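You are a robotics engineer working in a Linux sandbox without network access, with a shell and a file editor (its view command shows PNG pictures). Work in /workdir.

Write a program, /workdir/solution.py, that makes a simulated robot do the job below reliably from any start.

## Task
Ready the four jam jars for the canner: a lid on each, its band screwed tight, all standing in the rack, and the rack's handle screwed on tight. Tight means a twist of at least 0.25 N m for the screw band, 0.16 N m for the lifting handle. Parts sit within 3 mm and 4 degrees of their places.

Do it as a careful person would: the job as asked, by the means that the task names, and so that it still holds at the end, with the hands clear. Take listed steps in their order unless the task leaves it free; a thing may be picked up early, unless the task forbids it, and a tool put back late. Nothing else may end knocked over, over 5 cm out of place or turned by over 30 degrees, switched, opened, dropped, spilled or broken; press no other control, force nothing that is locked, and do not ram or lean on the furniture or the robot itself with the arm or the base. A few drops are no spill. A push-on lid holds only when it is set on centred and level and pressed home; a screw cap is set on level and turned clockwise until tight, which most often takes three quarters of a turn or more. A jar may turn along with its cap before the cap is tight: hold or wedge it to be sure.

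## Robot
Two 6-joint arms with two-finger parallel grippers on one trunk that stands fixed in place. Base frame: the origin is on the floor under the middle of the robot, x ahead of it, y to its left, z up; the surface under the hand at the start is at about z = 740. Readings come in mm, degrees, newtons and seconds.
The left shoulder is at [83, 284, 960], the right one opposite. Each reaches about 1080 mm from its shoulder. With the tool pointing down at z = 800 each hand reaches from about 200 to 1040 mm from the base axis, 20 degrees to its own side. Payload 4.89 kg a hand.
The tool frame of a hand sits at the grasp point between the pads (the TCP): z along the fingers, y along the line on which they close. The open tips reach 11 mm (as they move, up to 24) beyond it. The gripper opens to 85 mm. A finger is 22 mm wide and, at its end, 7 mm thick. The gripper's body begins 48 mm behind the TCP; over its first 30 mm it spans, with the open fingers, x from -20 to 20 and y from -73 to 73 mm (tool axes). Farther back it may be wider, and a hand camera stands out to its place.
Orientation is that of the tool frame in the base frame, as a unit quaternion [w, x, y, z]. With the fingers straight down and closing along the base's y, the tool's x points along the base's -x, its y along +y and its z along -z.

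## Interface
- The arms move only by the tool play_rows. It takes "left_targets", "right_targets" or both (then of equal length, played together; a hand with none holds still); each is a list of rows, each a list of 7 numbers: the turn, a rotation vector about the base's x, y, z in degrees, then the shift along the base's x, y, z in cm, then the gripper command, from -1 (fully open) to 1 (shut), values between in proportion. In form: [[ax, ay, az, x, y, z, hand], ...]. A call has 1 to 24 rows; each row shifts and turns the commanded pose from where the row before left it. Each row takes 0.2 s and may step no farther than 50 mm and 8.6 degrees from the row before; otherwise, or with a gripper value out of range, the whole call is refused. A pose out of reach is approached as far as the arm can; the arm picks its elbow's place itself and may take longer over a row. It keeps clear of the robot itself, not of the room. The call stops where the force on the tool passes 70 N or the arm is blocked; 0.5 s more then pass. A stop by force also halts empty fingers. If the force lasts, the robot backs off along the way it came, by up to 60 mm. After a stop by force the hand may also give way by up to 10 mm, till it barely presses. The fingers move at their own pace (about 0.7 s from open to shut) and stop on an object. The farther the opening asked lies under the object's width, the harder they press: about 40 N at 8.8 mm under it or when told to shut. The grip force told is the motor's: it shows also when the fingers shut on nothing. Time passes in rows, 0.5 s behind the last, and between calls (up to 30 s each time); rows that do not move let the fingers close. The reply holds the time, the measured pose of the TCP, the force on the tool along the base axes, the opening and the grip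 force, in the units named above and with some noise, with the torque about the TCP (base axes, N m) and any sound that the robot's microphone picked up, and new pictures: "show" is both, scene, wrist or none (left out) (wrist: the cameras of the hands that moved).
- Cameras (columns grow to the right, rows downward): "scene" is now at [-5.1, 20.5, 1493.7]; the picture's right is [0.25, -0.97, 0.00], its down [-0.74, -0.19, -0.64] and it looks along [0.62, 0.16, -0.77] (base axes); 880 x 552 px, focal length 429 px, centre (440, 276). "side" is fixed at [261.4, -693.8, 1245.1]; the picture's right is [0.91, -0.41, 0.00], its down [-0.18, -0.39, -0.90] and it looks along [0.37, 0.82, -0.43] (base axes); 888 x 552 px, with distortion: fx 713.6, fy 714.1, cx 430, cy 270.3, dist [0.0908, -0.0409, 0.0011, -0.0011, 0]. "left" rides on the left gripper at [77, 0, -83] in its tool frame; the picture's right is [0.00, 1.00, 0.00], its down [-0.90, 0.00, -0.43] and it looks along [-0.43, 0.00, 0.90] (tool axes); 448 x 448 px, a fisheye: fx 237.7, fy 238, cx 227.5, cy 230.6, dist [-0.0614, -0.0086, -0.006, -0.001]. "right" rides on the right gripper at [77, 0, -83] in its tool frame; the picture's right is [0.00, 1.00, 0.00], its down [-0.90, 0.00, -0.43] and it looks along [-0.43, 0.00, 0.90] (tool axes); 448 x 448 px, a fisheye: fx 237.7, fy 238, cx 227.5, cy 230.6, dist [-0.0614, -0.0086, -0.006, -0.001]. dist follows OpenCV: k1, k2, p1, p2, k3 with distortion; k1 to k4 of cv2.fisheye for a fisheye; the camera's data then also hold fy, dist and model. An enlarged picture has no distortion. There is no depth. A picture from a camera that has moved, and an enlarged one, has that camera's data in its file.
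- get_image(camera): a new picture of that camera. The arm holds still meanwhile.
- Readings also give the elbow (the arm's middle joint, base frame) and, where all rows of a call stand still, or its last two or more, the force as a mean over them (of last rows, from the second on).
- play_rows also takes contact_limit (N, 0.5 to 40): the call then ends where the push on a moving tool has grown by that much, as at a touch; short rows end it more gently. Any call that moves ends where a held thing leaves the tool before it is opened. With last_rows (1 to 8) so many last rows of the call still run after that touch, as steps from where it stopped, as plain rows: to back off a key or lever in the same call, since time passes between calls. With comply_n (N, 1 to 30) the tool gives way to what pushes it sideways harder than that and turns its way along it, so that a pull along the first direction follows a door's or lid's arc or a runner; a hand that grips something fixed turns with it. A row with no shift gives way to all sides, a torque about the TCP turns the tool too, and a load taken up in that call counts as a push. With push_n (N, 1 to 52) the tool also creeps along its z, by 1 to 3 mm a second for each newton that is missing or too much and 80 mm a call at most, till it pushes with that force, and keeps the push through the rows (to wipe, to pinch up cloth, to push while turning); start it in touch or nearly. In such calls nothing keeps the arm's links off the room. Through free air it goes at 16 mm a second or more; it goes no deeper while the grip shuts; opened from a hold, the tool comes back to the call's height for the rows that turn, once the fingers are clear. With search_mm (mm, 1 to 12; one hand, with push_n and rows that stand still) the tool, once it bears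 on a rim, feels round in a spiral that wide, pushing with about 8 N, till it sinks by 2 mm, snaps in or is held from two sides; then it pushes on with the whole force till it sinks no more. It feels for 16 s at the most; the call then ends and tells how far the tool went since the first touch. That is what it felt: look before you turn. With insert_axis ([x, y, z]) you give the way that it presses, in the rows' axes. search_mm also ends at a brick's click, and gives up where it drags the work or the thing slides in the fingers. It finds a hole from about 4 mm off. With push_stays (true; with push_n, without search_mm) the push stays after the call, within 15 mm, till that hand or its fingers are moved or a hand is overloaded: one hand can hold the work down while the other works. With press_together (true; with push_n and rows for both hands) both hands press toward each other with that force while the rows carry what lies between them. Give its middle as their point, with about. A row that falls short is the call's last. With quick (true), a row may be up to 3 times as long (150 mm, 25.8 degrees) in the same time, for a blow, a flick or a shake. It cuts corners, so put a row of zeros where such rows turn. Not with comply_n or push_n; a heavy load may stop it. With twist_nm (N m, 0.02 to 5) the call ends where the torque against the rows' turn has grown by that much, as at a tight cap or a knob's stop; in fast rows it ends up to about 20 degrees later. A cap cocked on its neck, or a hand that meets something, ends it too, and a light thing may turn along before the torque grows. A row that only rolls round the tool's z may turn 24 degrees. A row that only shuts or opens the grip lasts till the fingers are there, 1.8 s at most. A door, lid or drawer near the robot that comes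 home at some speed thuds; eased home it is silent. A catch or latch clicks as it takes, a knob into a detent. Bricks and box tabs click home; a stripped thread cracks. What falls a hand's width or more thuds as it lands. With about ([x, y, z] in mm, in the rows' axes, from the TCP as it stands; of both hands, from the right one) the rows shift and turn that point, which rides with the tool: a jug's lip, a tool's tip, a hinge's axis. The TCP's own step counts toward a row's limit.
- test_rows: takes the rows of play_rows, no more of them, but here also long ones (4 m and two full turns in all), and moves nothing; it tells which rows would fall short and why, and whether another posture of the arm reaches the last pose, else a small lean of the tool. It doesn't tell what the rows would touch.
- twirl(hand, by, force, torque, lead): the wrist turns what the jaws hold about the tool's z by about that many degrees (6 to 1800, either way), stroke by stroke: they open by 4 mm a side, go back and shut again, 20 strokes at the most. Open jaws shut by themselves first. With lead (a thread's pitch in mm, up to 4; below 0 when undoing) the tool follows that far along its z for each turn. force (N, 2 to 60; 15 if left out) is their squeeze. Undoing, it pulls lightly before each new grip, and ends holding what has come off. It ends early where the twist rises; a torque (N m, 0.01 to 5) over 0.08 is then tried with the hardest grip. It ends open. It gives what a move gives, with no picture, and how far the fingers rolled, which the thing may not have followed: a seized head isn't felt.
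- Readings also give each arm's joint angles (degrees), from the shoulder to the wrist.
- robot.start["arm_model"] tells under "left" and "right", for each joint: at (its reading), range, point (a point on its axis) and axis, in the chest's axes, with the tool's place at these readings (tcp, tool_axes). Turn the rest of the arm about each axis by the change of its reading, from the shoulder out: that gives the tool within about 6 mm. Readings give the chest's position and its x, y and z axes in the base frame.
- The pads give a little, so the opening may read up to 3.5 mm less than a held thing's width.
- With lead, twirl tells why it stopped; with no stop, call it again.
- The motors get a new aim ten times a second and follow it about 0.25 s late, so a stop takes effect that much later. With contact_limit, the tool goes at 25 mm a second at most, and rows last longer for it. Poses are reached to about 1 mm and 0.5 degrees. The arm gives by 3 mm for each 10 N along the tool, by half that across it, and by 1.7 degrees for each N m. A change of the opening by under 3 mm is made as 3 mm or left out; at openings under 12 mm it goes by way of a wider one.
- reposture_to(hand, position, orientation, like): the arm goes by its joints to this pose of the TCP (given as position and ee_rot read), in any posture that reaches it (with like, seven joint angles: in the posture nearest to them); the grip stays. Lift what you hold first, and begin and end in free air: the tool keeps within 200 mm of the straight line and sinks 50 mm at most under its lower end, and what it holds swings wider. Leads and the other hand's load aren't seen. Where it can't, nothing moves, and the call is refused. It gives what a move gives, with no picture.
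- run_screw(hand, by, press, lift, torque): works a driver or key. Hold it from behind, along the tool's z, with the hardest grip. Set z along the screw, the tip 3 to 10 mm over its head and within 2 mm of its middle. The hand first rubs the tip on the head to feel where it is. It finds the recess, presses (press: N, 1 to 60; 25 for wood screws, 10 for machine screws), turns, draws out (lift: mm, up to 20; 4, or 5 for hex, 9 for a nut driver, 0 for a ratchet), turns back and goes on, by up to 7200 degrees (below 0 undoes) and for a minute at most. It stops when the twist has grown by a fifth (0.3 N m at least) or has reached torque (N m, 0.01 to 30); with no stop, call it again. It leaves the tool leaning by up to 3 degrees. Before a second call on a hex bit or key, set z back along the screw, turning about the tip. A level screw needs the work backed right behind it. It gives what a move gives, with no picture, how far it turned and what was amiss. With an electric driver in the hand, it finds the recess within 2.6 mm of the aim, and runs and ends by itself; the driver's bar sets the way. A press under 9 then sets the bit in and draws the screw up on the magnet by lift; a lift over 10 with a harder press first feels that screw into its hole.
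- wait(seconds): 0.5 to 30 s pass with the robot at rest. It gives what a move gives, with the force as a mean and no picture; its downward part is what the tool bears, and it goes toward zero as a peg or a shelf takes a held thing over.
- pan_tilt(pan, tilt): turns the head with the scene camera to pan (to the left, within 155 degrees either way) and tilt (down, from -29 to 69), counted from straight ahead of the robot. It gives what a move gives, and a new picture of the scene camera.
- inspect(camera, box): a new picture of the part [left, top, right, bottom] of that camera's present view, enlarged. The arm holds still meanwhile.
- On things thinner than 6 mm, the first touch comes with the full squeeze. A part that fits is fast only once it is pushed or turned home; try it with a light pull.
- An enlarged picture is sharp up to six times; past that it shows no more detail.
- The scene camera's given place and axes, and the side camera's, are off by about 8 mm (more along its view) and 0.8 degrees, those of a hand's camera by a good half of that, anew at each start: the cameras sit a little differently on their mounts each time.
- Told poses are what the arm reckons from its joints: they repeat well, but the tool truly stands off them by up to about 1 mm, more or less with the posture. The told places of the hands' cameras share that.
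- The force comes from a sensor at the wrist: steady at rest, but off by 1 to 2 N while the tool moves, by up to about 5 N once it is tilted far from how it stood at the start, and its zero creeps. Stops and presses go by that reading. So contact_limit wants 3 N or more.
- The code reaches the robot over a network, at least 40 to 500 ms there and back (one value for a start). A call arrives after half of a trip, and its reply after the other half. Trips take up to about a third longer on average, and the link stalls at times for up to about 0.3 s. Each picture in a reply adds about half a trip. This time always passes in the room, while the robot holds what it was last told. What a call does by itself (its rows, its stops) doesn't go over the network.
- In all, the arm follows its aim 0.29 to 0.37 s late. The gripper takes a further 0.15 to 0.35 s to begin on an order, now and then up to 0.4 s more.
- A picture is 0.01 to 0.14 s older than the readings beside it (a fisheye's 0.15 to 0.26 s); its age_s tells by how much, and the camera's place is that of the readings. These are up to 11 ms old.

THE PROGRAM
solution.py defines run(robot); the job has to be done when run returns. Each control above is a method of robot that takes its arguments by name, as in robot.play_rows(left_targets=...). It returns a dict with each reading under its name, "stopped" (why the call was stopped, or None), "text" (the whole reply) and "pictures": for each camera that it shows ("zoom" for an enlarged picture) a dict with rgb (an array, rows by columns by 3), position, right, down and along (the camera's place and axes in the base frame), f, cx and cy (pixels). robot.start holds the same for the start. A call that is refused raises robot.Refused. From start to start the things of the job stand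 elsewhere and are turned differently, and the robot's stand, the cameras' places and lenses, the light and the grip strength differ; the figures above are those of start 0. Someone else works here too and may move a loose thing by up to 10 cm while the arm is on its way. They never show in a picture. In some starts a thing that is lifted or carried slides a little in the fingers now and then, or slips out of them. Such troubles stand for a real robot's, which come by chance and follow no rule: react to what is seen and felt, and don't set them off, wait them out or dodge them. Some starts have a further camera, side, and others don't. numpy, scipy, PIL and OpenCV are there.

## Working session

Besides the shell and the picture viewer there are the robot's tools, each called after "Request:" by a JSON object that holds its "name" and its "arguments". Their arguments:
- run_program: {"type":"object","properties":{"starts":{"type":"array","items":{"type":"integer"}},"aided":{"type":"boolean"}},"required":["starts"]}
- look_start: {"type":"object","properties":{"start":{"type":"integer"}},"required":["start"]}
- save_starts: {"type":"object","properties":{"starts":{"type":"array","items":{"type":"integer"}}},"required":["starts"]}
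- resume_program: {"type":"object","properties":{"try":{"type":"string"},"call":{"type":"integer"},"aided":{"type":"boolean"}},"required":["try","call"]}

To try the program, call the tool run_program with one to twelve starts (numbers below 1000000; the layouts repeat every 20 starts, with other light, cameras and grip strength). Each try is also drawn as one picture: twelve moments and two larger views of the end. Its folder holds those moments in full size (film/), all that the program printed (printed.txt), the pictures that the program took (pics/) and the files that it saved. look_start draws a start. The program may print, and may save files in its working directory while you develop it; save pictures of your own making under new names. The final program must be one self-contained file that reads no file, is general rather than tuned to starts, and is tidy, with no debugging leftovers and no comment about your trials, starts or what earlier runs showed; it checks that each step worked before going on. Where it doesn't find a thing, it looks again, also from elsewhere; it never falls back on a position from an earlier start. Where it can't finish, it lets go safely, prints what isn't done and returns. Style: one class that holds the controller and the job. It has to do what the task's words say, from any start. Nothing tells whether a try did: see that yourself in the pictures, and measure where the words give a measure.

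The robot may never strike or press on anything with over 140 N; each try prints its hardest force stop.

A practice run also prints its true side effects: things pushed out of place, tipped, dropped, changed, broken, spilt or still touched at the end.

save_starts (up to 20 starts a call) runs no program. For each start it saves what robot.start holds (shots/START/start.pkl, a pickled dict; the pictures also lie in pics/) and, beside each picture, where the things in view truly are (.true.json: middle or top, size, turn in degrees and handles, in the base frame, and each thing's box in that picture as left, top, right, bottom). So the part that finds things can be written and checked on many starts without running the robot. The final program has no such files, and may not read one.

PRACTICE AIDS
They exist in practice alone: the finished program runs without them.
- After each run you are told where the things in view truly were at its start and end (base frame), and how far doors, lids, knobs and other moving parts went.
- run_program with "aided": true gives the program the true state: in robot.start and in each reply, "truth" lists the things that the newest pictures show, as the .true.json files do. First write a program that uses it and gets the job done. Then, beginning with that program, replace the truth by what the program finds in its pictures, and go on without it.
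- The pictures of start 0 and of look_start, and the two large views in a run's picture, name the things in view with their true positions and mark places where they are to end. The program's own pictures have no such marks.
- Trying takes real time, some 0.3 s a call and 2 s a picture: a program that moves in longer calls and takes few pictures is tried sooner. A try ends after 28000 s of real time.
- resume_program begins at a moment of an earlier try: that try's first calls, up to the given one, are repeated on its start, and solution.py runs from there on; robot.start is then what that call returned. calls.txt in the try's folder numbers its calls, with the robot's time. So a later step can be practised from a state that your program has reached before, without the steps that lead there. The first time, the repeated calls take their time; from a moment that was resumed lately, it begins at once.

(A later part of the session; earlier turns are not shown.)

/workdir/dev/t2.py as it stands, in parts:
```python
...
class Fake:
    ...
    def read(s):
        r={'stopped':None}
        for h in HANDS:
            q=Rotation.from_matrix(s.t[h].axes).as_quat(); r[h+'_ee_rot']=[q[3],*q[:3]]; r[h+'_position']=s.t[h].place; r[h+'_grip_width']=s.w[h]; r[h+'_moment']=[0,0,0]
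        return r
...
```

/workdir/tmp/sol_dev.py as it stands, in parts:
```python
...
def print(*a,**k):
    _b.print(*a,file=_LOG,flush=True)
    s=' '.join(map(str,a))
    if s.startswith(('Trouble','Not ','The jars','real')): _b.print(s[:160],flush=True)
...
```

Request:
{"name": "run_program", "arguments": {"starts": [308,309,310,311,312,313,314,315]}}

```text
start 308: the program ran to its end; ended at 1356 s after 700 calls; force stops 0; side effects: none; picture: runs/032_start308/film.png
truly, at the start (base frame, mm): canning rack middle [563.0, 139.0, 756.0], turned -176.0 degrees; jam jar middle [551.0, 550.0, 790.0], turned -29.0 degrees; jar lid middle [582.0, -85.0, 766.0], turned -90.0 degrees; jam jar middle [618.0, 438.0, 790.0], turned -12.0 degrees; jar lid middle [582.0, -175.0, 766.0], turned -90.0 degrees; jam jar middle [630.0, 353.0, 790.0], turned 162.0 degrees; jar lid middle [672.0, -85.0, 766.0], turned -90.0 degrees; jam jar middle [669.0, 616.0, 790.0], turned 165.0 degrees; jar lid middle [672.0, -175.0, 766.0], turned -90.0 degrees; screw band middle [798.0, 369.0, 758.0], turned -100.0 degrees; screw band middle [504.0, 281.0, 754.0], turned 165.0 degrees; screw band middle [538.0, -256.0, 758.0], turned 127.0 degrees; screw band middle [504.0, -112.0, 756.0], turned -144.0 degrees; lifting handle middle [675.0, -276.0, 810.0], turned 39.0 degrees; lid board middle [672.0, -175.0, 750.0], turned -90.0 degrees; jar board middle [672.0, 455.0, 744.0], turned -90.0 degrees
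truly, at the end (base frame, mm): canning rack middle [563.0, 139.0, 756.0], turned -176.0 degrees; jam jar middle [604.0, 188.0, 789.0], turned -106.0 degrees; jar lid middle [612.0, 97.0, 830.0], turned -74.0 degrees; jam jar middle [514.0, 181.0, 789.0], turned -73.0 degrees; jar lid middle [605.0, 188.0, 830.0], turned -62.0 degrees; jam jar middle [521.0, 90.0, 789.0], turned 132.0 degrees; jar lid middle [521.0, 91.0, 830.0], turned -91.0 degrees; jam jar middle [612.0, 98.0, 789.0], turned 75.0 degrees; jar lid middle [514.0, 181.0, 830.0], turned -62.0 degrees; screw band middle [521.0, 90.0, 828.0], turned 41.0 degrees; screw band middle [514.0, 181.0, 828.0], turned -64.0 degrees; screw band middle [612.0, 98.0, 828.0], turned -2.0 degrees; screw band middle [604.0, 188.0, 828.0], turned 44.0 degrees; lifting handle middle [563.0, 139.0, 822.0], turned -128.0 degrees; yellow napkin middle [475.0, -636.0, 757.0], its own corners [[408.0, -554.0, 741.0], [369.0, -671.0, 741.0], [487.0, -721.0, 741.0], [598.0, -607.0, 744.0]], 36% lying open; jar board middle [672.0, 455.0, 744.0], turned -90.0 degrees
Trouble: the right hand met something on its way in
The jars are ready for the canner.

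start 309: the program ran to its end; ended at 1260 s after 729 calls; force stops 0; side effects: none; picture: runs/032_start309/film.png
truly, at the start (base frame, mm): canning rack middle [549.0, 187.0, 756.0], turned -72.0 degrees; jam jar middle [478.0, 365.0, 790.0], turned -115.0 degrees; jar lid middle [474.0, -76.0, 766.0], turned -85.0 degrees; jam jar middle [474.0, 564.0, 790.0], turned -21.0 degrees; jar lid middle [482.0, -165.0, 766.0], turned -85.0 degrees; jam jar middle [689.0, 480.0, 790.0], turned 99.0 degrees; jar lid middle [564.0, -68.0, 766.0], turned -85.0 degrees; jam jar middle [622.0, 336.0, 786.0], turned -18.0 degrees; jar lid middle [572.0, -158.0, 766.0], turned -85.0 degrees; screw band middle [451.0, 682.0, 756.0], turned 63.0 degrees; screw band middle [730.0, 369.0, 758.0], turned 49.0 degrees; screw band middle [624.0, -280.0, 758.0], turned -70.0 degrees; screw band middle [583.0, 27.0, 756.0], turned -80.0 degrees; lifting handle middle [486.0, -268.0, 810.0], turned 106.0 degrees; jar board middle [610.0, 528.0, 744.0], turned -87.0 degrees; lid board middle [572.0, -158.0, 750.0], turned -85.0 degrees
truly, at the end (base frame, mm): canning rack middle [549.0, 187.0, 756.0], turned -72.0 degrees; jam jar middle [520.0, 130.0, 789.0], turned -177.0 degrees; jar lid middle [491.0, 215.0, 830.0], turned -87.0 degrees; jam jar middle [577.0, 244.0, 789.0], turned -96.0 degrees; jar lid middle [606.0, 158.0, 830.0], turned -25.0 degrees; jam jar middle [491.0, 215.0, 789.0], turned 38.0 degrees; jar lid middle [519.0, 129.0, 830.0], turned -103.0 degrees; jam jar middle [606.0, 158.0, 789.0], turned -35.0 degrees; jar lid middle [578.0, 244.0, 830.0], turned -54.0 degrees; screw band middle [491.0, 215.0, 828.0], turned 125.0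 degrees; screw band middle [577.0, 244.0, 828.0], turned 171.0 degrees; screw band middle [520.0, 130.0, 828.0], turned 143.0 degrees; screw band middle [606.0, 158.0, 828.0], turned 130.0 degrees; lifting handle middle [549.0, 187.0, 822.0], turned -158.0 degrees; yellow napkin middle [425.0, -586.0, 757.0], its own corners [[358.0, -504.0, 741.0], [319.0, -621.0, 741.0], [437.0, -671.0, 741.0], [548.0, -557.0, 744.0]], 36% lying open; jar board middle [610.0, 528.0, 744.0], turned -87.0 degrees
The jars are ready for the canner.

start 310: the program ran to its end; ended at 1248 s after 672 calls; force stops 0; side effects: none; picture: runs/032_start310/film.png
truly, at the start (base frame, mm): canning rack middle [441.0, 125.0, 756.0], turned -43.0 degrees; jam jar middle [572.0, 315.0, 790.0], turned -70.0 degrees; jar lid middle [532.0, -135.0, 766.0], turned -90.0 degrees; jam jar middle [726.0, 558.0, 790.0], turned 93.0 degrees; jar lid middle [532.0, -225.0, 766.0], turned -90.0 degrees; jam jar middle [676.0, 387.0, 790.0], turned 52.0 degrees; jar lid middle [622.0, -135.0, 766.0], turned -90.0 degrees; jam jar middle [730.0, 203.0, 768.0], turned 177.0 degrees; jar lid middle [622.0, -225.0, 766.0], turned -90.0 degrees; screw band middle [648.0, 569.0, 758.0], turned -107.0 degrees; screw band middle [453.0, 554.0, 757.0], turned -1.0 degrees; screw band middle [514.0, -396.0, 758.0], turned -175.0 degrees; screw band middle [450.0, -241.0, 756.0], turned -145.0 degrees; lifting handle middle [593.0, -60.0, 810.0], turned 144.0 degrees; jar board middle [619.0, 442.0, 744.0], turned -90.0 degrees; lid board middle [622.0, -225.0, 750.0], turned -90.0 degrees
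truly, at the end (base frame, mm): canning rack middle [441.0, 125.0, 756.0], turned -43.0 degrees; jam jar middle [505.0, 127.0, 789.0], turned -85.0 degrees; jar lid middle [377.0, 123.0, 830.0], turned -89.0 degrees; jam jar middle [440.0, 189.0, 789.0], turned 64.0 degrees; jar lid middle [505.0, 127.0, 830.0], turned -32.0 degrees; jam jar middle [444.0, 61.0, 789.0], turned 7.0 degrees; jar lid middle [440.0, 190.0, 830.0], turned -16.0 degrees; jam jar middle [377.0, 123.0, 789.0], turned 125.0 degrees; jar lid middle [444.0, 61.0, 830.0], turned -46.0 degrees; screw band middle [444.0, 61.0, 828.0], turned 4.0 degrees; screw band middle [440.0, 189.0, 828.0], turned 124.0 degrees; screw band middle [505.0, 127.0, 828.0], turned 69.0 degrees; screw band middle [377.0, 123.0, 828.0], turned -48.0 degrees; lifting handle middle [441.0, 125.0, 822.0], turned 13.0 degrees; jar board middle [619.0, 442.0, 744.0], turned -90.0 degrees; yellow napkin middle [425.0, -686.0, 757.0], its own corners [[358.0, -604.0, 741.0], [319.0, -721.0, 741.0], [437.0, -771.0, 741.0], [548.0, -657.0, 744.0]], 36% lying open
The jars are ready for the canner.

start 311: the program ran to its end; ended at 1337 s after 765 calls; force stops 0; side effects: none; picture: runs/032_start311/film.png
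truly, at the start (base frame, mm): canning rack middle [570.0, 98.0, 756.0], turned 91.0 degrees; jam jar middle [540.0, 416.0, 790.0], turned 146.0 degrees; jar lid middle [514.0, -140.0, 766.0], turned -93.0 degrees; jam jar middle [746.0, 235.0, 790.0], turned -111.0 degrees; jar lid middle [510.0, -229.0, 766.0], turned -93.0 degrees; jam jar middle [655.0, 418.0, 790.0], turned -120.0 degrees; jar lid middle [604.0, -144.0, 766.0], turned -93.0 degrees; jam jar middle [393.0, 239.0, 768.0], turned 87.0 degrees; jar lid middle [600.0, -234.0, 766.0], turned -93.0 degrees; screw band middle [464.0, 579.0, 755.0], turned 83.0 degrees; screw band middle [676.0, 587.0, 756.0], turned 135.0 degrees; screw band middle [461.0, -404.0, 757.0], turned -23.0 degrees; screw band middle [556.0, -303.0, 758.0], turned 13.0 degrees; lifting handle middle [686.0, -356.0, 810.0], turned 50.0 degrees; lid board middle [600.0, -234.0, 750.0], turned -93.0 degrees; jar board middle [622.0, 405.0, 744.0], turned -90.0 degrees
truly, at the end (base frame, mm): canning rack middle [574.0, 103.0, 756.0], turned 88.0 degrees; jam jar middle [622.0, 146.0, 789.0], turned 93.0 degrees; jar lid middle [530.0, 149.0, 830.0], turned -65.0 degrees; jam jar middle [618.0, 54.0, 789.0], turned -144.0 degrees; jar lid middle [526.0, 58.0, 830.0], turned -53.0 degrees; jam jar middle [526.0, 57.0, 789.0], turned -170.0 degrees; jar lid middle [622.0, 146.0, 830.0], turned -35.0 degrees; jam jar middle [530.0, 149.0, 789.0], turned 108.0 degrees; jar lid middle [618.0, 54.0, 830.0], turned -36.0 degrees; screw band middle [622.0, 146.0, 828.0], turned -162.0 degrees; screw band middle [530.0, 149.0, 828.0], turned -72.0 degrees; screw band middle [526.0, 57.0, 828.0], turned -124.0 degrees; screw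 band middle [618.0, 54.0, 828.0], turned -121.0 degrees; lifting handle middle [574.0, 103.0, 822.0], turned -78.0 degrees; jar board middle [622.0, 405.0, 744.0], turned -90.0 degrees; lid board middle [600.0, -234.0, 750.0], turned -93.0 degrees
Trouble: the left hand closed to 0.0 mm, not 56
The jars are ready for the canner.

start 312: the program ran to its end; ended at 1458 s after 756 calls; force stops 0; side effects: none; picture: runs/032_start312/film.png
truly, at the start (base frame, mm): canning rack middle [624.0, 82.0, 756.0], turned -88.0 degrees; jam jar middle [587.0, 640.0, 768.0], turned 177.0 degrees; jar lid middle [504.0, -182.0, 766.0], turned -85.0 degrees; jam jar middle [555.0, 426.0, 790.0], turned -143.0 degrees; jar lid middle [511.0, -272.0, 766.0], turned -85.0 degrees; jam jar middle [548.0, 239.0, 790.0], turned -145.0 degrees; jar lid middle [593.0, -174.0, 766.0], turned -85.0 degrees; jam jar middle [439.0, 547.0, 786.0], turned -27.0 degrees; jar lid middle [601.0, -264.0, 766.0], turned -85.0 degrees; screw band middle [728.0, 368.0, 758.0], turned -124.0 degrees; screw band middle [698.0, 564.0, 758.0], turned -139.0 degrees; screw band middle [559.0, -91.0, 758.0], turned -152.0 degrees; screw band middle [753.0, -309.0, 758.0], turned 68.0 degrees; lifting handle middle [515.0, -366.0, 810.0], turned -131.0 degrees; jar board middle [622.0, 405.0, 744.0], turned -90.0 degrees; lid board middle [601.0, -264.0, 750.0], turned -85.0 degrees
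truly, at the end (base frame, mm): canning rack middle [623.0, 83.0, 756.0], turned -88.0 degrees; jam jar middle [579.0, 35.0, 789.0], turned -148.0 degrees; jar lid middle [580.0, 35.0, 830.0], turned 85.0 degrees; jam jar middle [577.0, 126.0, 789.0], turned -173.0 degrees; jar lid middle [670.0, 39.0, 830.0], turned -27.0 degrees; jam jar middle [667.0, 129.0, 789.0], turned -161.0 degrees; jar lid middle [577.0, 127.0, 830.0], turned -25.0 degrees; jam jar middle [670.0, 39.0, 789.0], turned -88.0 degrees; jar lid middle [668.0, 129.0, 830.0], turned -11.0 degrees; screw band middle [667.0, 129.0, 828.0], turned 30.0 degrees; screw band middle [579.0, 35.0, 828.0], turned -22.0 degrees; screw band middle [577.0, 126.0, 828.0], turned 67.0 degrees; screw band middle [670.0, 39.0, 828.0], turned -47.0 degrees; lifting handle middle [623.0, 83.0, 822.0], turned 59.0 degrees; jar board middle [622.0, 405.0, 744.0], turned -90.0 degrees; lid board middle [601.0, -264.0, 750.0], turned -85.0 degrees
Trouble: the lid slipped out of the right hand
The jars are ready for the canner.

start 313: the program ran to its end; ended at 1163 s after 632 calls; force stops 0; side effects: none; picture: runs/032_start313/film.png
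truly, at the start (base frame, mm): canning rack middle [697.0, 143.0, 756.0], turned -75.0 degrees; jam jar middle [649.0, 423.0, 790.0], turned 111.0 degrees; jar lid middle [542.0, -82.0, 766.0], turned -87.0 degrees; jam jar middle [523.0, 273.0, 790.0], turned 57.0 degrees; jar lid middle [547.0, -172.0, 766.0], turned -87.0 degrees; jam jar middle [742.0, 328.0, 790.0], turned 122.0 degrees; jar lid middle [632.0, -77.0, 766.0], turned -87.0 degrees; jam jar middle [789.0, 438.0, 790.0], turned 168.0 degrees; jar lid middle [637.0, -167.0, 766.0], turned -87.0 degrees; screw band middle [646.0, 331.0, 758.0], turned 169.0 degrees; screw band middle [702.0, 566.0, 758.0], turned -125.0 degrees; screw band middle [551.0, -356.0, 756.0], turned -119.0 degrees; screw band middle [635.0, -306.0, 758.0], turned 107.0 degrees; lifting handle middle [514.0, -241.0, 810.0], turned -50.0 degrees; lid board middle [637.0, -167.0, 750.0], turned -87.0 degrees; jar board middle [645.0, 460.0, 744.0], turned -83.0 degrees
truly, at the end (base frame, mm): canning rack middle [698.0, 143.0, 756.0], turned -75.0 degrees; jam jar middle [753.0, 111.0, 789.0], turned 36.0 degrees; jar lid middle [666.0, 88.0, 830.0], turned -87.0 degrees; jam jar middle [642.0, 174.0, 789.0], turned 37.0 degrees; jar lid middle [642.0, 174.0, 830.0], turned -28.0 degrees; jam jar middle [729.0, 198.0, 789.0], turned 91.0 degrees; jar lid middle [753.0, 112.0, 830.0], turned -88.0 degrees; jam jar middle [666.0, 87.0, 789.0], turned 123.0 degrees; jar lid middle [729.0, 199.0, 830.0], turned -73.0 degrees; screw band middle [729.0, 198.0, 828.0], turned -50.0 degrees; screw band middle [642.0, 174.0, 828.0], turned 16.0 degrees; screw band middle [753.0, 111.0, 828.0], turned 96.0 degrees; screw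 band middle [666.0, 87.0, 828.0], turned -37.0 degrees; lifting handle middle [698.0, 143.0, 822.0], turned 125.0 degrees; yellow napkin middle [475.0, -636.0, 757.0], its own corners [[408.0, -554.0, 741.0], [369.0, -671.0, 741.0], [487.0, -721.0, 741.0], [598.0, -607.0, 744.0]], 36% lying open; jar board middle [645.0, 460.0, 744.0], turned -83.0 degrees
The jars are ready for the canner.

start 314: the program ran to its end; ended at 1111 s after 642 calls; force stops 0; side effects: none; picture: runs/032_start314/film.png
truly, at the start (base frame, mm): canning rack middle [670.0, 70.0, 756.0], turned -107.0 degrees; jam jar middle [441.0, 445.0, 786.0], turned 0.0 degrees; jar lid middle [532.0, -135.0, 766.0], turned -90.0 degrees; jam jar middle [504.0, 311.0, 790.0], turned -85.0 degrees; jar lid middle [532.0, -225.0, 766.0], turned -90.0 degrees; jam jar middle [740.0, 249.0, 790.0], turned -62.0 degrees; jar lid middle [622.0, -135.0, 766.0], turned -90.0 degrees; jam jar middle [723.0, 465.0, 790.0], turned 177.0 degrees; jar lid middle [622.0, -225.0, 766.0], turned -90.0 degrees; screw band middle [470.0, 522.0, 758.0], turned 179.0 degrees; screw band middle [632.0, 465.0, 758.0], turned -23.0 degrees; screw band middle [498.0, -394.0, 758.0], turned 32.0 degrees; screw band middle [643.0, -374.0, 758.0], turned -113.0 degrees; lifting handle middle [732.0, -146.0, 810.0], turned 39.0 degrees; jar board middle [622.0, 405.0, 744.0], turned -90.0 degrees; lid board middle [622.0, -225.0, 750.0], turned -90.0 degrees
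truly, at the end (base frame, mm): canning rack middle [670.0, 71.0, 756.0], turned -107.0 degrees; jam jar middle [701.0, 14.0, 789.0], turned -91.0 degrees; jar lid middle [701.0, 15.0, 830.0], turned -76.0 degrees; jam jar middle [727.0, 101.0, 789.0], turned -144.0 degrees; jar lid middle [727.0, 102.0, 830.0], turned -76.0 degrees; jam jar middle [614.0, 40.0, 789.0], turned -123.0 degrees; jar lid middle [614.0, 40.0, 830.0], turned -78.0 degrees; jam jar middle [640.0, 127.0, 789.0], turned 145.0 degrees; jar lid middle [639.0, 127.0, 830.0], turned -32.0 degrees; screw band middle [640.0, 127.0, 828.0], turned -56.0 degrees; screw band middle [701.0, 14.0, 828.0], turned 71.0 degrees; screw band middle [727.0, 101.0, 828.0], turned -111.0 degrees; screw band middle [614.0, 40.0, 828.0], turned 86.0 degrees; lifting handle middle [670.0, 71.0, 822.0], turned -49.0 degrees; jar board middle [622.0, 405.0, 744.0], turned -90.0 degrees; yellow napkin middle [425.0, -686.0, 757.0], its own corners [[358.0, -604.0, 741.0], [319.0, -721.0, 741.0], [437.0, -771.0, 741.0], [548.0, -657.0, 744.0]], 36% lying open
The jars are ready for the canner.

start 315: the program ran to its end; ended at 1171 s after 654 calls; force stops 0; side effects: none; picture: runs/032_start315/film.png
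truly, at the start (base frame, mm): canning rack middle [552.0, 188.0, 756.0], turned -45.0 degrees; jam jar middle [592.0, 451.0, 790.0], turned 82.0 degrees; jar lid middle [615.0, -51.0, 766.0], turned -87.0 degrees; jam jar middle [594.0, 638.0, 790.0], turned -158.0 degrees; jar lid middle [620.0, -141.0, 766.0], turned -87.0 degrees; jam jar middle [593.0, 363.0, 790.0], turned -51.0 degrees; jar lid middle [705.0, -46.0, 766.0], turned -87.0 degrees; jam jar middle [718.0, 547.0, 790.0], turned 94.0 degrees; jar lid middle [710.0, -136.0, 766.0], turned -87.0 degrees; screw band middle [805.0, 459.0, 758.0], turned -73.0 degrees; screw band middle [712.0, 651.0, 758.0], turned -152.0 degrees; screw band middle [771.0, -299.0, 758.0], turned -2.0 degrees; screw band middle [561.0, -296.0, 756.0], turned -97.0 degrees; lifting handle middle [842.0, -106.0, 810.0], turned 152.0 degrees; lid board middle [710.0, -136.0, 750.0], turned -87.0 degrees; jar board middle [673.0, 509.0, 744.0], turned -90.0 degrees
truly, at the end (base frame, mm): canning rack middle [552.0, 188.0, 756.0], turned -46.0 degrees; jam jar middle [617.0, 187.0, 789.0], turned 52.0 degrees; jar lid middle [551.0, 124.0, 830.0], turned -73.0 degrees; jam jar middle [553.0, 252.0, 789.0], turned 156.0 degrees; jar lid middle [616.0, 187.0, 830.0], turned -42.0 degrees; jam jar middle [488.0, 188.0, 789.0], turned -66.0 degrees; jar lid middle [553.0, 252.0, 830.0], turned -74.0 degrees; jam jar middle [551.0, 124.0, 789.0], turned 34.0 degrees; jar lid middle [488.0, 188.0, 830.0], turned -27.0 degrees; screw band middle [551.0, 124.0, 828.0], turned 53.0 degrees; screw band middle [488.0, 188.0, 828.0], turned -25.0 degrees; screw band middle [617.0, 187.0, 828.0], turned -116.0 degrees; screw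 band middle [553.0, 252.0, 828.0], turned 136.0 degrees; lifting handle middle [552.0, 188.0, 822.0], turned -22.0 degrees; yellow napkin middle [525.0, -586.0, 757.0], its own corners [[458.0, -504.0, 741.0], [419.0, -621.0, 741.0], [537.0, -671.0, 741.0], [648.0, -557.0, 744.0]], 36% lying open; jar board middle [673.0, 509.0, 744.0], turned -90.0 degrees
The jars are ready for the canner.
```

Request:
{"name": "run_program", "arguments": {"starts": [316,317,318,319,324,325,326,327]}}

```text
start 316: the program ran to its end; ended at 1285 s after 669 calls; force stops 0; side effects: none; picture: runs/033_start316/film.png
truly, at the start (base frame, mm): canning rack middle [567.0, 80.0, 756.0], turned -65.0 degrees; jam jar middle [481.0, 389.0, 790.0], turned -76.0 degrees; jar lid middle [480.0, -148.0, 766.0], turned -93.0 degrees; jam jar middle [566.0, 437.0, 790.0], turned 23.0 degrees; jar lid middle [475.0, -238.0, 766.0], turned -93.0 degrees; jam jar middle [691.0, 263.0, 790.0], turned -20.0 degrees; jar lid middle [570.0, -153.0, 766.0], turned -93.0 degrees; jam jar middle [658.0, 385.0, 790.0], turned 105.0 degrees; jar lid middle [565.0, -243.0, 766.0], turned -93.0 degrees; screw band middle [507.0, 590.0, 758.0], turned 111.0 degrees; screw band middle [680.0, 537.0, 758.0], turned -39.0 degrees; screw band middle [536.0, -410.0, 758.0], turned 151.0 degrees; screw band middle [635.0, -380.0, 758.0], turned -18.0 degrees; lifting handle middle [515.0, -336.0, 810.0], turned -119.0 degrees; jar board middle [589.0, 416.0, 744.0], turned -91.0 degrees; lid board middle [565.0, -243.0, 750.0], turned -93.0 degrees
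truly, at the end (base frame, mm): canning rack middle [567.0, 80.0, 756.0], turned -65.0 degrees; jam jar middle [628.0, 57.0, 789.0], turned -151.0 degrees; jar lid middle [590.0, 140.0, 830.0], turned -49.0 degrees; jam jar middle [545.0, 20.0, 789.0], turned -23.0 degrees; jar lid middle [508.0, 102.0, 830.0], turned -63.0 degrees; jam jar middle [590.0, 140.0, 789.0], turned -51.0 degrees; jar lid middle [545.0, 20.0, 830.0], turned -49.0 degrees; jam jar middle [507.0, 102.0, 789.0], turned 45.0 degrees; jar lid middle [628.0, 57.0, 830.0], turned -69.0 degrees; screw band middle [545.0, 20.0, 828.0], turned -137.0 degrees; screw band middle [590.0, 140.0, 828.0], turned 88.0 degrees; screw band middle [628.0, 57.0, 828.0], turned 8.0 degrees; screw band middle [507.0, 102.0, 828.0], turned -144.0 degrees; lifting handle middle [567.0, 80.0, 822.0], turned 82.0 degrees; jar board middle [589.0, 416.0, 744.0], turned -91.0 degrees; lid board middle [565.0, -243.0, 750.0], turned -93.0 degrees
Trouble: the left hand closed to 0.0 mm, not 57
The jars are ready for the canner.

start 317: the program ran to its end; ended at 1171 s after 653 calls; force stops 0; side effects: none; picture: runs/033_start317/film.png
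truly, at the start (base frame, mm): canning rack middle [654.0, 76.0, 756.0], turned -162.0 degrees; jam jar middle [590.0, 403.0, 790.0], turned -100.0 degrees; jar lid middle [467.0, -147.0, 766.0], turned -89.0 degrees; jam jar middle [753.0, 445.0, 790.0], turned 48.0 degrees; jar lid middle [469.0, -237.0, 766.0], turned -89.0 degrees; jam jar middle [497.0, 570.0, 790.0], turned -148.0 degrees; jar lid middle [557.0, -146.0, 766.0], turned -89.0 degrees; jam jar middle [594.0, 177.0, 781.0], turned 89.0 degrees; jar lid middle [559.0, -236.0, 766.0], turned -89.0 degrees; screw band middle [451.0, 403.0, 756.0], turned -180.0 degrees; screw band middle [625.0, 551.0, 758.0], turned 102.0 degrees; screw band middle [545.0, -379.0, 758.0], turned -76.0 degrees; screw band middle [650.0, -145.0, 758.0], turned 104.0 degrees; lifting handle middle [631.0, -378.0, 810.0], turned -141.0 degrees; jar board middle [622.0, 405.0, 744.0], turned -90.0 degrees; lid board middle [559.0, -236.0, 750.0], turned -89.0 degrees
truly, at the end (base frame, mm): canning rack middle [654.0, 76.0, 756.0], turned -162.0 degrees; jam jar middle [683.0, 133.0, 789.0], turned -177.0 degrees; jar lid middle [683.0, 133.0, 830.0], turned -76.0 degrees; jam jar middle [711.0, 47.0, 789.0], turned -1.0 degrees; jar lid middle [624.0, 19.0, 830.0], turned -77.0 degrees; jam jar middle [625.0, 19.0, 789.0], turned 122.0 degrees; jar lid middle [711.0, 48.0, 830.0], turned -74.0 degrees; jam jar middle [596.0, 104.0, 789.0], turned 108.0 degrees; jar lid middle [597.0, 104.0, 830.0], turned -30.0 degrees; screw band middle [683.0, 133.0, 828.0], turned -83.0 degrees; screw band middle [625.0, 19.0, 828.0], turned -177.0 degrees; screw band middle [596.0, 104.0, 828.0], turned 168.0 degrees;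 screw band middle [711.0, 47.0, 828.0], turned -87.0 degrees; lifting handle middle [654.0, 76.0, 822.0], turned 132.0 degrees; jar board middle [622.0, 405.0, 744.0], turned -90.0 degrees; lid board middle [559.0, -236.0, 750.0], turned -89.0 degrees
The jars are ready for the canner.

start 318: the program ran to its end; ended at 1447 s after 710 calls; force stops 0; side effects: none; picture: runs/033_start318/film.png
truly, at the start (base frame, mm): canning rack middle [693.0, 152.0, 756.0], turned -92.0 degrees; jam jar middle [835.0, 301.0, 786.0], turned 177.0 degrees; jar lid middle [541.0, -126.0, 766.0], turned -85.0 degrees; jam jar middle [674.0, 519.0, 790.0], turned 81.0 degrees; jar lid middle [548.0, -216.0, 766.0], turned -85.0 degrees; jam jar middle [674.0, 375.0, 790.0], turned -169.0 degrees; jar lid middle [631.0, -119.0, 766.0], turned -85.0 degrees; jam jar middle [842.0, 572.0, 790.0], turned -164.0 degrees; jar lid middle [638.0, -209.0, 766.0], turned -85.0 degrees; screw band middle [559.0, 451.0, 758.0], turned -167.0 degrees; screw band middle [813.0, 450.0, 758.0], turned 173.0 degrees; screw band middle [704.0, -46.0, 758.0], turned 32.0 degrees; screw band middle [626.0, -334.0, 758.0], turned 11.0 degrees; lifting handle middle [550.0, 6.0, 801.0], turned 10.0 degrees; lid board middle [638.0, -209.0, 750.0], turned -85.0 degrees; jar board middle [717.0, 493.0, 744.0], turned -89.0 degrees
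truly, at the end (base frame, mm): canning rack middle [694.0, 153.0, 756.0], turned -92.0 degrees; jam jar middle [650.0, 199.0, 789.0], turned -140.0 degrees; jar lid middle [650.0, 199.0, 830.0], turned -26.0 degrees; jam jar middle [648.0, 108.0, 789.0], turned 36.0 degrees; jar lid middle [738.0, 105.0, 830.0], turned -10.0 degrees; jam jar middle [741.0, 196.0, 789.0], turned 175.0 degrees; jar lid middle [741.0, 196.0, 830.0], turned -27.0 degrees; jam jar middle [738.0, 105.0, 789.0], turned -179.0 degrees; jar lid middle [647.0, 108.0, 830.0], turned -41.0 degrees; screw band middle [648.0, 108.0, 828.0], turned -26.0 degrees; screw band middle [650.0, 199.0, 828.0], turned -17.0 degrees; screw band middle [741.0, 196.0, 828.0], turned -127.0 degrees; screw band middle [738.0, 105.0, 828.0], turned -88.0 degrees; lifting handle middle [694.0, 153.0, 822.0], turned 167.0 degrees; yellow napkin middle [525.0, -636.0, 757.0], its own corners [[458.0, -554.0, 741.0], [419.0, -671.0, 741.0], [537.0, -721.0, 741.0], [648.0, -607.0, 744.0]], 36% lying open; lid board middle [638.0, -209.0, 750.0], turned -85.0 degrees
Trouble: the left hand closed to 0.0 mm, not 56
The jars are ready for the canner.

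start 319: the program ran to its end; ended at 1196 s after 617 calls; force stops 0; side effects: none; picture: runs/033_start319/film.png
truly, at the start (base frame, mm): canning rack middle [699.0, 146.0, 756.0], turned 55.0 degrees; jam jar middle [561.0, 377.0, 790.0], turned 137.0 degrees; jar lid middle [632.0, -85.0, 766.0], turned -90.0 degrees; jam jar middle [719.0, 321.0, 790.0], turned -114.0 degrees; jar lid middle [632.0, -175.0, 766.0], turned -90.0 degrees; jam jar middle [800.0, 506.0, 790.0], turned 116.0 degrees; jar lid middle [722.0, -85.0, 766.0], turned -90.0 degrees; jam jar middle [741.0, 412.0, 790.0], turned 96.0 degrees; jar lid middle [722.0, -175.0, 766.0], turned -90.0 degrees; screw band middle [553.0, 562.0, 758.0], turned -109.0 degrees; screw band middle [689.0, 619.0, 758.0], turned -43.0 degrees; screw band middle [833.0, -113.0, 758.0], turned -71.0 degrees; screw band middle [550.0, -168.0, 756.0], turned 159.0 degrees; lifting handle middle [615.0, -17.0, 810.0], turned 12.0 degrees; jar board middle [704.0, 472.0, 744.0], turned -87.0 degrees; lid board middle [722.0, -175.0, 750.0], turned -90.0 degrees
truly, at the end (base frame, mm): canning rack middle [699.0, 146.0, 756.0], turned 55.0 degrees; jam jar middle [636.0, 134.0, 789.0], turned 91.0 degrees; jar lid middle [637.0, 134.0, 830.0], turned -77.0 degrees; jam jar middle [710.0, 82.0, 789.0], turned -175.0 degrees; jar lid middle [710.0, 82.0, 830.0], turned -76.0 degrees; jam jar middle [762.0, 156.0, 789.0], turned 101.0 degrees; jar lid middle [762.0, 155.0, 830.0], turned -31.0 degrees; jam jar middle [689.0, 209.0, 789.0], turned 81.0 degrees; jar lid middle [689.0, 209.0, 830.0], turned -30.0 degrees; screw band middle [710.0, 82.0, 828.0], turned -29.0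 degrees; screw band middle [689.0, 209.0, 828.0], turned 98.0 degrees; screw band middle [762.0, 156.0, 828.0], turned 175.0 degrees; screw band middle [636.0, 134.0, 828.0], turned 0.0 degrees; lifting handle middle [699.0, 146.0, 822.0], turned 169.0 degrees; yellow napkin middle [525.0, -636.0, 757.0], its own corners [[458.0, -554.0, 741.0], [419.0, -671.0, 741.0], [537.0, -721.0, 741.0], [648.0, -607.0, 744.0]], 36% lying open; jar board middle [704.0, 472.0, 744.0], turned -87.0 degrees
The jars are ready for the canner.

start 324: the program ran to its end; ended at 1313 s after 747 calls; force stops 0; side effects: none; picture: runs/033_start324/film.png
truly, at the start (base frame, mm): canning rack middle [752.0, 135.0, 756.0], turned 37.0 degrees; jam jar middle [781.0, 428.0, 790.0], turned -88.0 degrees; jar lid middle [674.0, -105.0, 766.0], turned -89.0 degrees; jam jar middle [663.0, 426.0, 790.0], turned -4.0 degrees; jar lid middle [676.0, -195.0, 766.0], turned -89.0 degrees; jam jar middle [897.0, 346.0, 790.0], turned -166.0 degrees; jar lid middle [764.0, -103.0, 766.0], turned -89.0 degrees; jam jar middle [641.0, 515.0, 790.0], turned 131.0 degrees; jar lid middle [766.0, -193.0, 766.0], turned -89.0 degrees; screw band middle [802.0, 640.0, 756.0], turned -168.0 degrees; screw band middle [608.0, 303.0, 756.0], turned -85.0 degrees; screw band middle [613.0, -292.0, 758.0], turned -133.0 degrees; screw band middle [597.0, -134.0, 756.0], turned 163.0 degrees; lifting handle middle [807.0, -325.0, 810.0], turned 139.0 degrees; jar board middle [772.0, 455.0, 744.0], turned -90.0 degrees; lid board middle [766.0, -193.0, 750.0], turned -89.0 degrees
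truly, at the end (base frame, mm): canning rack middle [752.0, 135.0, 756.0], turned 37.0 degrees; jam jar middle [744.0, 72.0, 789.0], turned -119.0 degrees; jar lid middle [817.0, 127.0, 830.0], turned -45.0 degrees; jam jar middle [763.0, 199.0, 789.0], turned -35.0 degrees; jar lid middle [690.0, 146.0, 830.0], turned -61.0 degrees; jam jar middle [816.0, 126.0, 789.0], turned 180.0 degrees; jar lid middle [763.0, 200.0, 830.0], turned -45.0 degrees; jam jar middle [689.0, 145.0, 789.0], turned 70.0 degrees; jar lid middle [744.0, 73.0, 830.0], turned -44.0 degrees; screw band middle [816.0, 126.0, 828.0], turned -40.0 degrees; screw band middle [763.0, 199.0, 828.0], turned 84.0 degrees; screw band middle [689.0, 145.0, 828.0], turned 66.0 degrees; screw band middle [744.0, 72.0, 828.0], turned 4.0 degrees; lifting handle middle [752.0, 135.0, 822.0], turned -47.0 degrees; yellow napkin middle [575.0, -636.0, 757.0], its own corners [[508.0, -554.0, 741.0], [469.0, -671.0, 741.0], [587.0, -721.0, 741.0], [698.0, -607.0, 744.0]], 36% lying open
Trouble: the left hand closed to 0.0 mm, not 56
Trouble: the jar does not stand upright
The jars are ready for the canner.

start 325: the program ran to its end; ended at 1609 s after 772 calls; force stops 0; side effects: none; picture: runs/033_start325/film.png
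truly, at the start (base frame, mm): canning rack middle [561.0, 129.0, 756.0], turned 85.0 degrees; jam jar middle [491.0, 552.0, 768.0], turned 88.0 degrees; jar lid middle [632.0, -85.0, 766.0], turned -90.0 degrees; jam jar middle [838.0, 454.0, 790.0], turned -23.0 degrees; jar lid middle [632.0, -175.0, 766.0], turned -90.0 degrees; jam jar middle [838.0, 556.0, 790.0], turned -114.0 degrees; jar lid middle [722.0, -85.0, 766.0], turned -90.0 degrees; jam jar middle [787.0, 215.0, 768.0], turned -178.0 degrees; jar lid middle [722.0, -175.0, 766.0], turned -90.0 degrees; screw band middle [704.0, 528.0, 758.0], turned 0.0 degrees; screw band middle [633.0, 399.0, 758.0], turned 151.0 degrees; screw band middle [574.0, -254.0, 758.0], turned -101.0 degrees; screw band middle [842.0, -130.0, 758.0], turned -97.0 degrees; lifting handle middle [668.0, -419.0, 754.0], turned 176.0 degrees; lid board middle [722.0, -175.0, 750.0], turned -90.0 degrees; jar board middle [722.0, 455.0, 744.0], turned -90.0 degrees
truly, at the end (base frame, mm): canning rack middle [561.0, 129.0, 756.0], turned 85.0 degrees; jam jar middle [520.0, 178.0, 789.0], turned -82.0 degrees; jar lid middle [602.0, 80.0, 830.0], turned -76.0 degrees; jam jar middle [511.0, 88.0, 789.0], turned -70.0 degrees; jar lid middle [610.0, 171.0, 830.0], turned -76.0 degrees; jam jar middle [603.0, 80.0, 789.0], turned -174.0 degrees; jar lid middle [521.0, 178.0, 830.0], turned -61.0 degrees; jam jar middle [610.0, 171.0, 789.0], turned 156.0 degrees; jar lid middle [511.0, 89.0, 830.0], turned -62.0 degrees; screw band middle [520.0, 178.0, 828.0], turned 125.0 degrees; screw band middle [511.0, 88.0, 828.0], turned -84.0 degrees; screw band middle [603.0, 80.0, 828.0], turned 99.0 degrees; screw band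 middle [610.0, 171.0, 828.0], turned 90.0 degrees; lifting handle middle [561.0, 129.0, 822.0], turned -121.0 degrees; yellow napkin middle [525.0, -636.0, 757.0], its own corners [[458.0, -554.0, 741.0], [419.0, -671.0, 741.0], [537.0, -721.0, 741.0], [648.0, -607.0, 744.0]], 36% lying open; jar board middle [722.0, 455.0, 744.0], turned -90.0 degrees
Trouble: the left hand met something on its way in
The jars are ready for the canner.

start 326: the program ran to its end; ended at 1246 s after 678 calls; force stops 0; side effects: none; picture: runs/033_start326/film.png
truly, at the start (base frame, mm): canning rack middle [812.0, 249.0, 756.0], turned 17.0 degrees; jam jar middle [761.0, 410.0, 790.0], turned -170.0 degrees; jar lid middle [782.0, 15.0, 766.0], turned -90.0 degrees; jam jar middle [826.0, 613.0, 790.0], turned 63.0 degrees; jar lid middle [782.0, -75.0, 766.0], turned -90.0 degrees; jam jar middle [796.0, 501.0, 790.0], turned -107.0 degrees; jar lid middle [872.0, 15.0, 766.0], turned -90.0 degrees; jam jar middle [909.0, 571.0, 790.0], turned -107.0 degrees; jar lid middle [872.0, -75.0, 766.0], turned -90.0 degrees; screw band middle [743.0, 716.0, 758.0], turned 86.0 degrees; screw band middle [990.0, 639.0, 758.0], turned -90.0 degrees; screw band middle [982.0, -120.0, 758.0], turned -16.0 degrees; screw band middle [703.0, -7.0, 756.0], turned 62.0 degrees; lifting handle middle [925.0, -221.0, 810.0], turned 56.0 degrees; yellow napkin middle [675.0, -536.0, 757.0], its own corners [[608.0, -454.0, 741.0], [569.0, -571.0, 741.0], [687.0, -621.0, 741.0], [798.0, -507.0, 744.0]], 36% lying open; pink napkin middle [904.0, -571.0, 758.0], its own corners [[943.0, -455.0, 759.0], [919.0, -514.0, 741.0], [937.0, -690.0, 778.0], [866.0, -568.0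, 741.0]], 28% lying open
truly, at the end (base frame, mm): canning rack middle [812.0, 249.0, 756.0], turned 17.0 degrees; jam jar middle [755.0, 279.0, 789.0], turned 174.0 degrees; jar lid middle [782.0, 192.0, 830.0], turned -106.0 degrees; jam jar middle [782.0, 192.0, 789.0], turned 3.0 degrees; jar lid middle [755.0, 279.0, 830.0], turned -47.0 degrees; jam jar middle [869.0, 220.0, 789.0], turned -123.0 degrees; jar lid middle [842.0, 305.0, 830.0], turned -91.0 degrees; jam jar middle [842.0, 306.0, 789.0], turned -137.0 degrees; jar lid middle [869.0, 220.0, 830.0], turned -45.0 degrees; screw band middle [869.0, 220.0, 828.0], turned -132.0 degrees; screw band middle [782.0, 192.0, 828.0], turned 38.0 degrees; screw band middle [842.0, 306.0, 828.0], turned -176.0 degrees; screw band middle [755.0, 279.0, 828.0], turned -101.0 degrees; lifting handle middle [812.0, 249.0, 822.0], turned -75.0 degrees; yellow napkin middle [675.0, -536.0, 757.0], its own corners [[608.0, -454.0, 741.0], [569.0, -571.0, 741.0], [687.0, -621.0, 741.0], [798.0, -507.0, 744.0]], 36% lying open
The jars are ready for the canner.

start 327: the program ran to its end; ended at 1462 s after 780 calls; force stops 0; side effects: none; picture: runs/033_start327/film.png
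truly, at the start (base frame, mm): canning rack middle [737.0, 125.0, 756.0], turned -94.0 degrees; jam jar middle [590.0, 359.0, 786.0], turned 77.0 degrees; jar lid middle [669.0, -91.0, 766.0], turned -88.0 degrees; jam jar middle [792.0, 234.0, 784.0], turned -9.0 degrees; jar lid middle [671.0, -181.0, 766.0], turned -88.0 degrees; jam jar middle [878.0, 308.0, 790.0], turned 89.0 degrees; jar lid middle [759.0, -88.0, 766.0], turned -88.0 degrees; jam jar middle [802.0, 391.0, 790.0], turned -80.0 degrees; jar lid middle [761.0, -178.0, 766.0], turned -88.0 degrees; screw band middle [682.0, 486.0, 758.0], turned 33.0 degrees; screw band middle [768.0, 573.0, 758.0], turned -179.0 degrees; screw band middle [880.0, -82.0, 758.0], turned -72.0 degrees; screw band middle [647.0, -347.0, 758.0], turned -128.0 degrees; lifting handle middle [703.0, 44.0, 782.0], turned 53.0 degrees; jar board middle [772.0, 455.0, 744.0], turned -90.0 degrees; lid board middle [761.0, -178.0, 750.0], turned -88.0 degrees
truly, at the end (base frame, mm): canning rack middle [737.0, 125.0, 756.0], turned -94.0 degrees; jam jar middle [695.0, 174.0, 789.0], turned 44.0 degrees; jar lid middle [779.0, 76.0, 830.0], turned -89.0 degrees; jam jar middle [780.0, 77.0, 789.0], turned -25.0 degrees; jar lid middle [689.0, 83.0, 830.0], turned -59.0 degrees; jam jar middle [785.0, 167.0, 789.0], turned 103.0 degrees; jar lid middle [785.0, 167.0, 830.0], turned -29.0 degrees; jam jar middle [689.0, 83.0, 789.0], turned -110.0 degrees; jar lid middle [695.0, 174.0, 830.0], turned -59.0 degrees; screw band middle [780.0, 77.0, 828.0], turned 142.0 degrees; screw band middle [785.0, 167.0, 828.0], turned -8.0 degrees; screw band middle [689.0, 83.0, 828.0], turned 130.0 degrees; screw band middle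 [695.0, 174.0, 828.0], turned 87.0 degrees; lifting handle middle [737.0, 125.0, 822.0], turned -127.0 degrees; yellow napkin middle [575.0, -636.0, 757.0], its own corners [[508.0, -554.0, 741.0], [469.0, -671.0, 741.0], [587.0, -721.0, 741.0], [698.0, -607.0, 744.0]], 36% lying open
Trouble: the left hand closed to 0.0 mm, not 56
The jars are ready for the canner.
```

```bash
cd /workdir && cmp solution.py tmp/sol_final2.py && echo same && wc -l solution.py && python3 -c "import ast;ast.parse(open('solution.py').read());print('ok')" && ls runs | tail -20 && grep -nE "open\(|pickle|truth|np\.save|imwrite|json" solution.py | head
```

```text
same
1787 solution.py
ok
031_start294
031_start296
031_start298
031_start299
032_start308
032_start309
032_start310
032_start311
032_start312
032_start313
032_start314
032_start315
033_start316
033_start317
033_start318
033_start319
033_start324
033_start325
033_start326
033_start327
```

```bash
cd /workdir && for d in runs/032_* runs/033_*; do echo "== $d"; cat $d/printed.txt | tail -12; done
```

```text
== runs/032_start308
Trouble: the right hand met something on its way in
The jars are ready for the canner.
== runs/032_start309
The jars are ready for the canner.
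== runs/032_start310
The jars are ready for the canner.
== runs/032_start311
Trouble: the left hand closed to 0.0 mm, not 56
The jars are ready for the canner.
== runs/032_start312
Trouble: the lid slipped out of the right hand
The jars are ready for the canner.
== runs/032_start313
The jars are ready for the canner.
== runs/032_start314
The jars are ready for the canner.
== runs/032_start315
The jars are ready for the canner.
== runs/033_start316
Trouble: the left hand closed to 0.0 mm, not 57
The jars are ready for the canner.
== runs/033_start317
The jars are ready for the canner.
== runs/033_start318
Trouble: the left hand closed to 0.0 mm, not 56
The jars are ready for the canner.
== runs/033_start319
The jars are ready for the canner.
== runs/033_start324
Trouble: the left hand closed to 0.0 mm, not 56
Trouble: the jar does not stand upright
The jars are ready for the canner.
== runs/033_start325
Trouble: the left hand met something on its way in
The jars are ready for the canner.
== runs/033_start326
The jars are ready for the canner.
== runs/033_start327
Trouble: the left hand closed to 0.0 mm, not 56
The jars are ready for the canner.
```

```bash
cd /workdir && ls runs/033_start324 runs/033_start324/film runs/032_start311; wc -l runs/033_start324/calls.txt
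```

```text
runs/032_start311:
calls.txt
film
film.png
pics
printed.txt
solution.py

runs/033_start324:
calls.txt
film
film.png
pics
printed.txt
solution.py

runs/033_start324/film:
00_0s.png
01_36s.png
02_71s.png
03_144s.png
04_216s.png
05_299s.png
06_460s.png
07_633s.png
08_823s.png
09_967s.png
10_1133s.png
11_1313s.png
747 runs/033_start324/calls.txt
```

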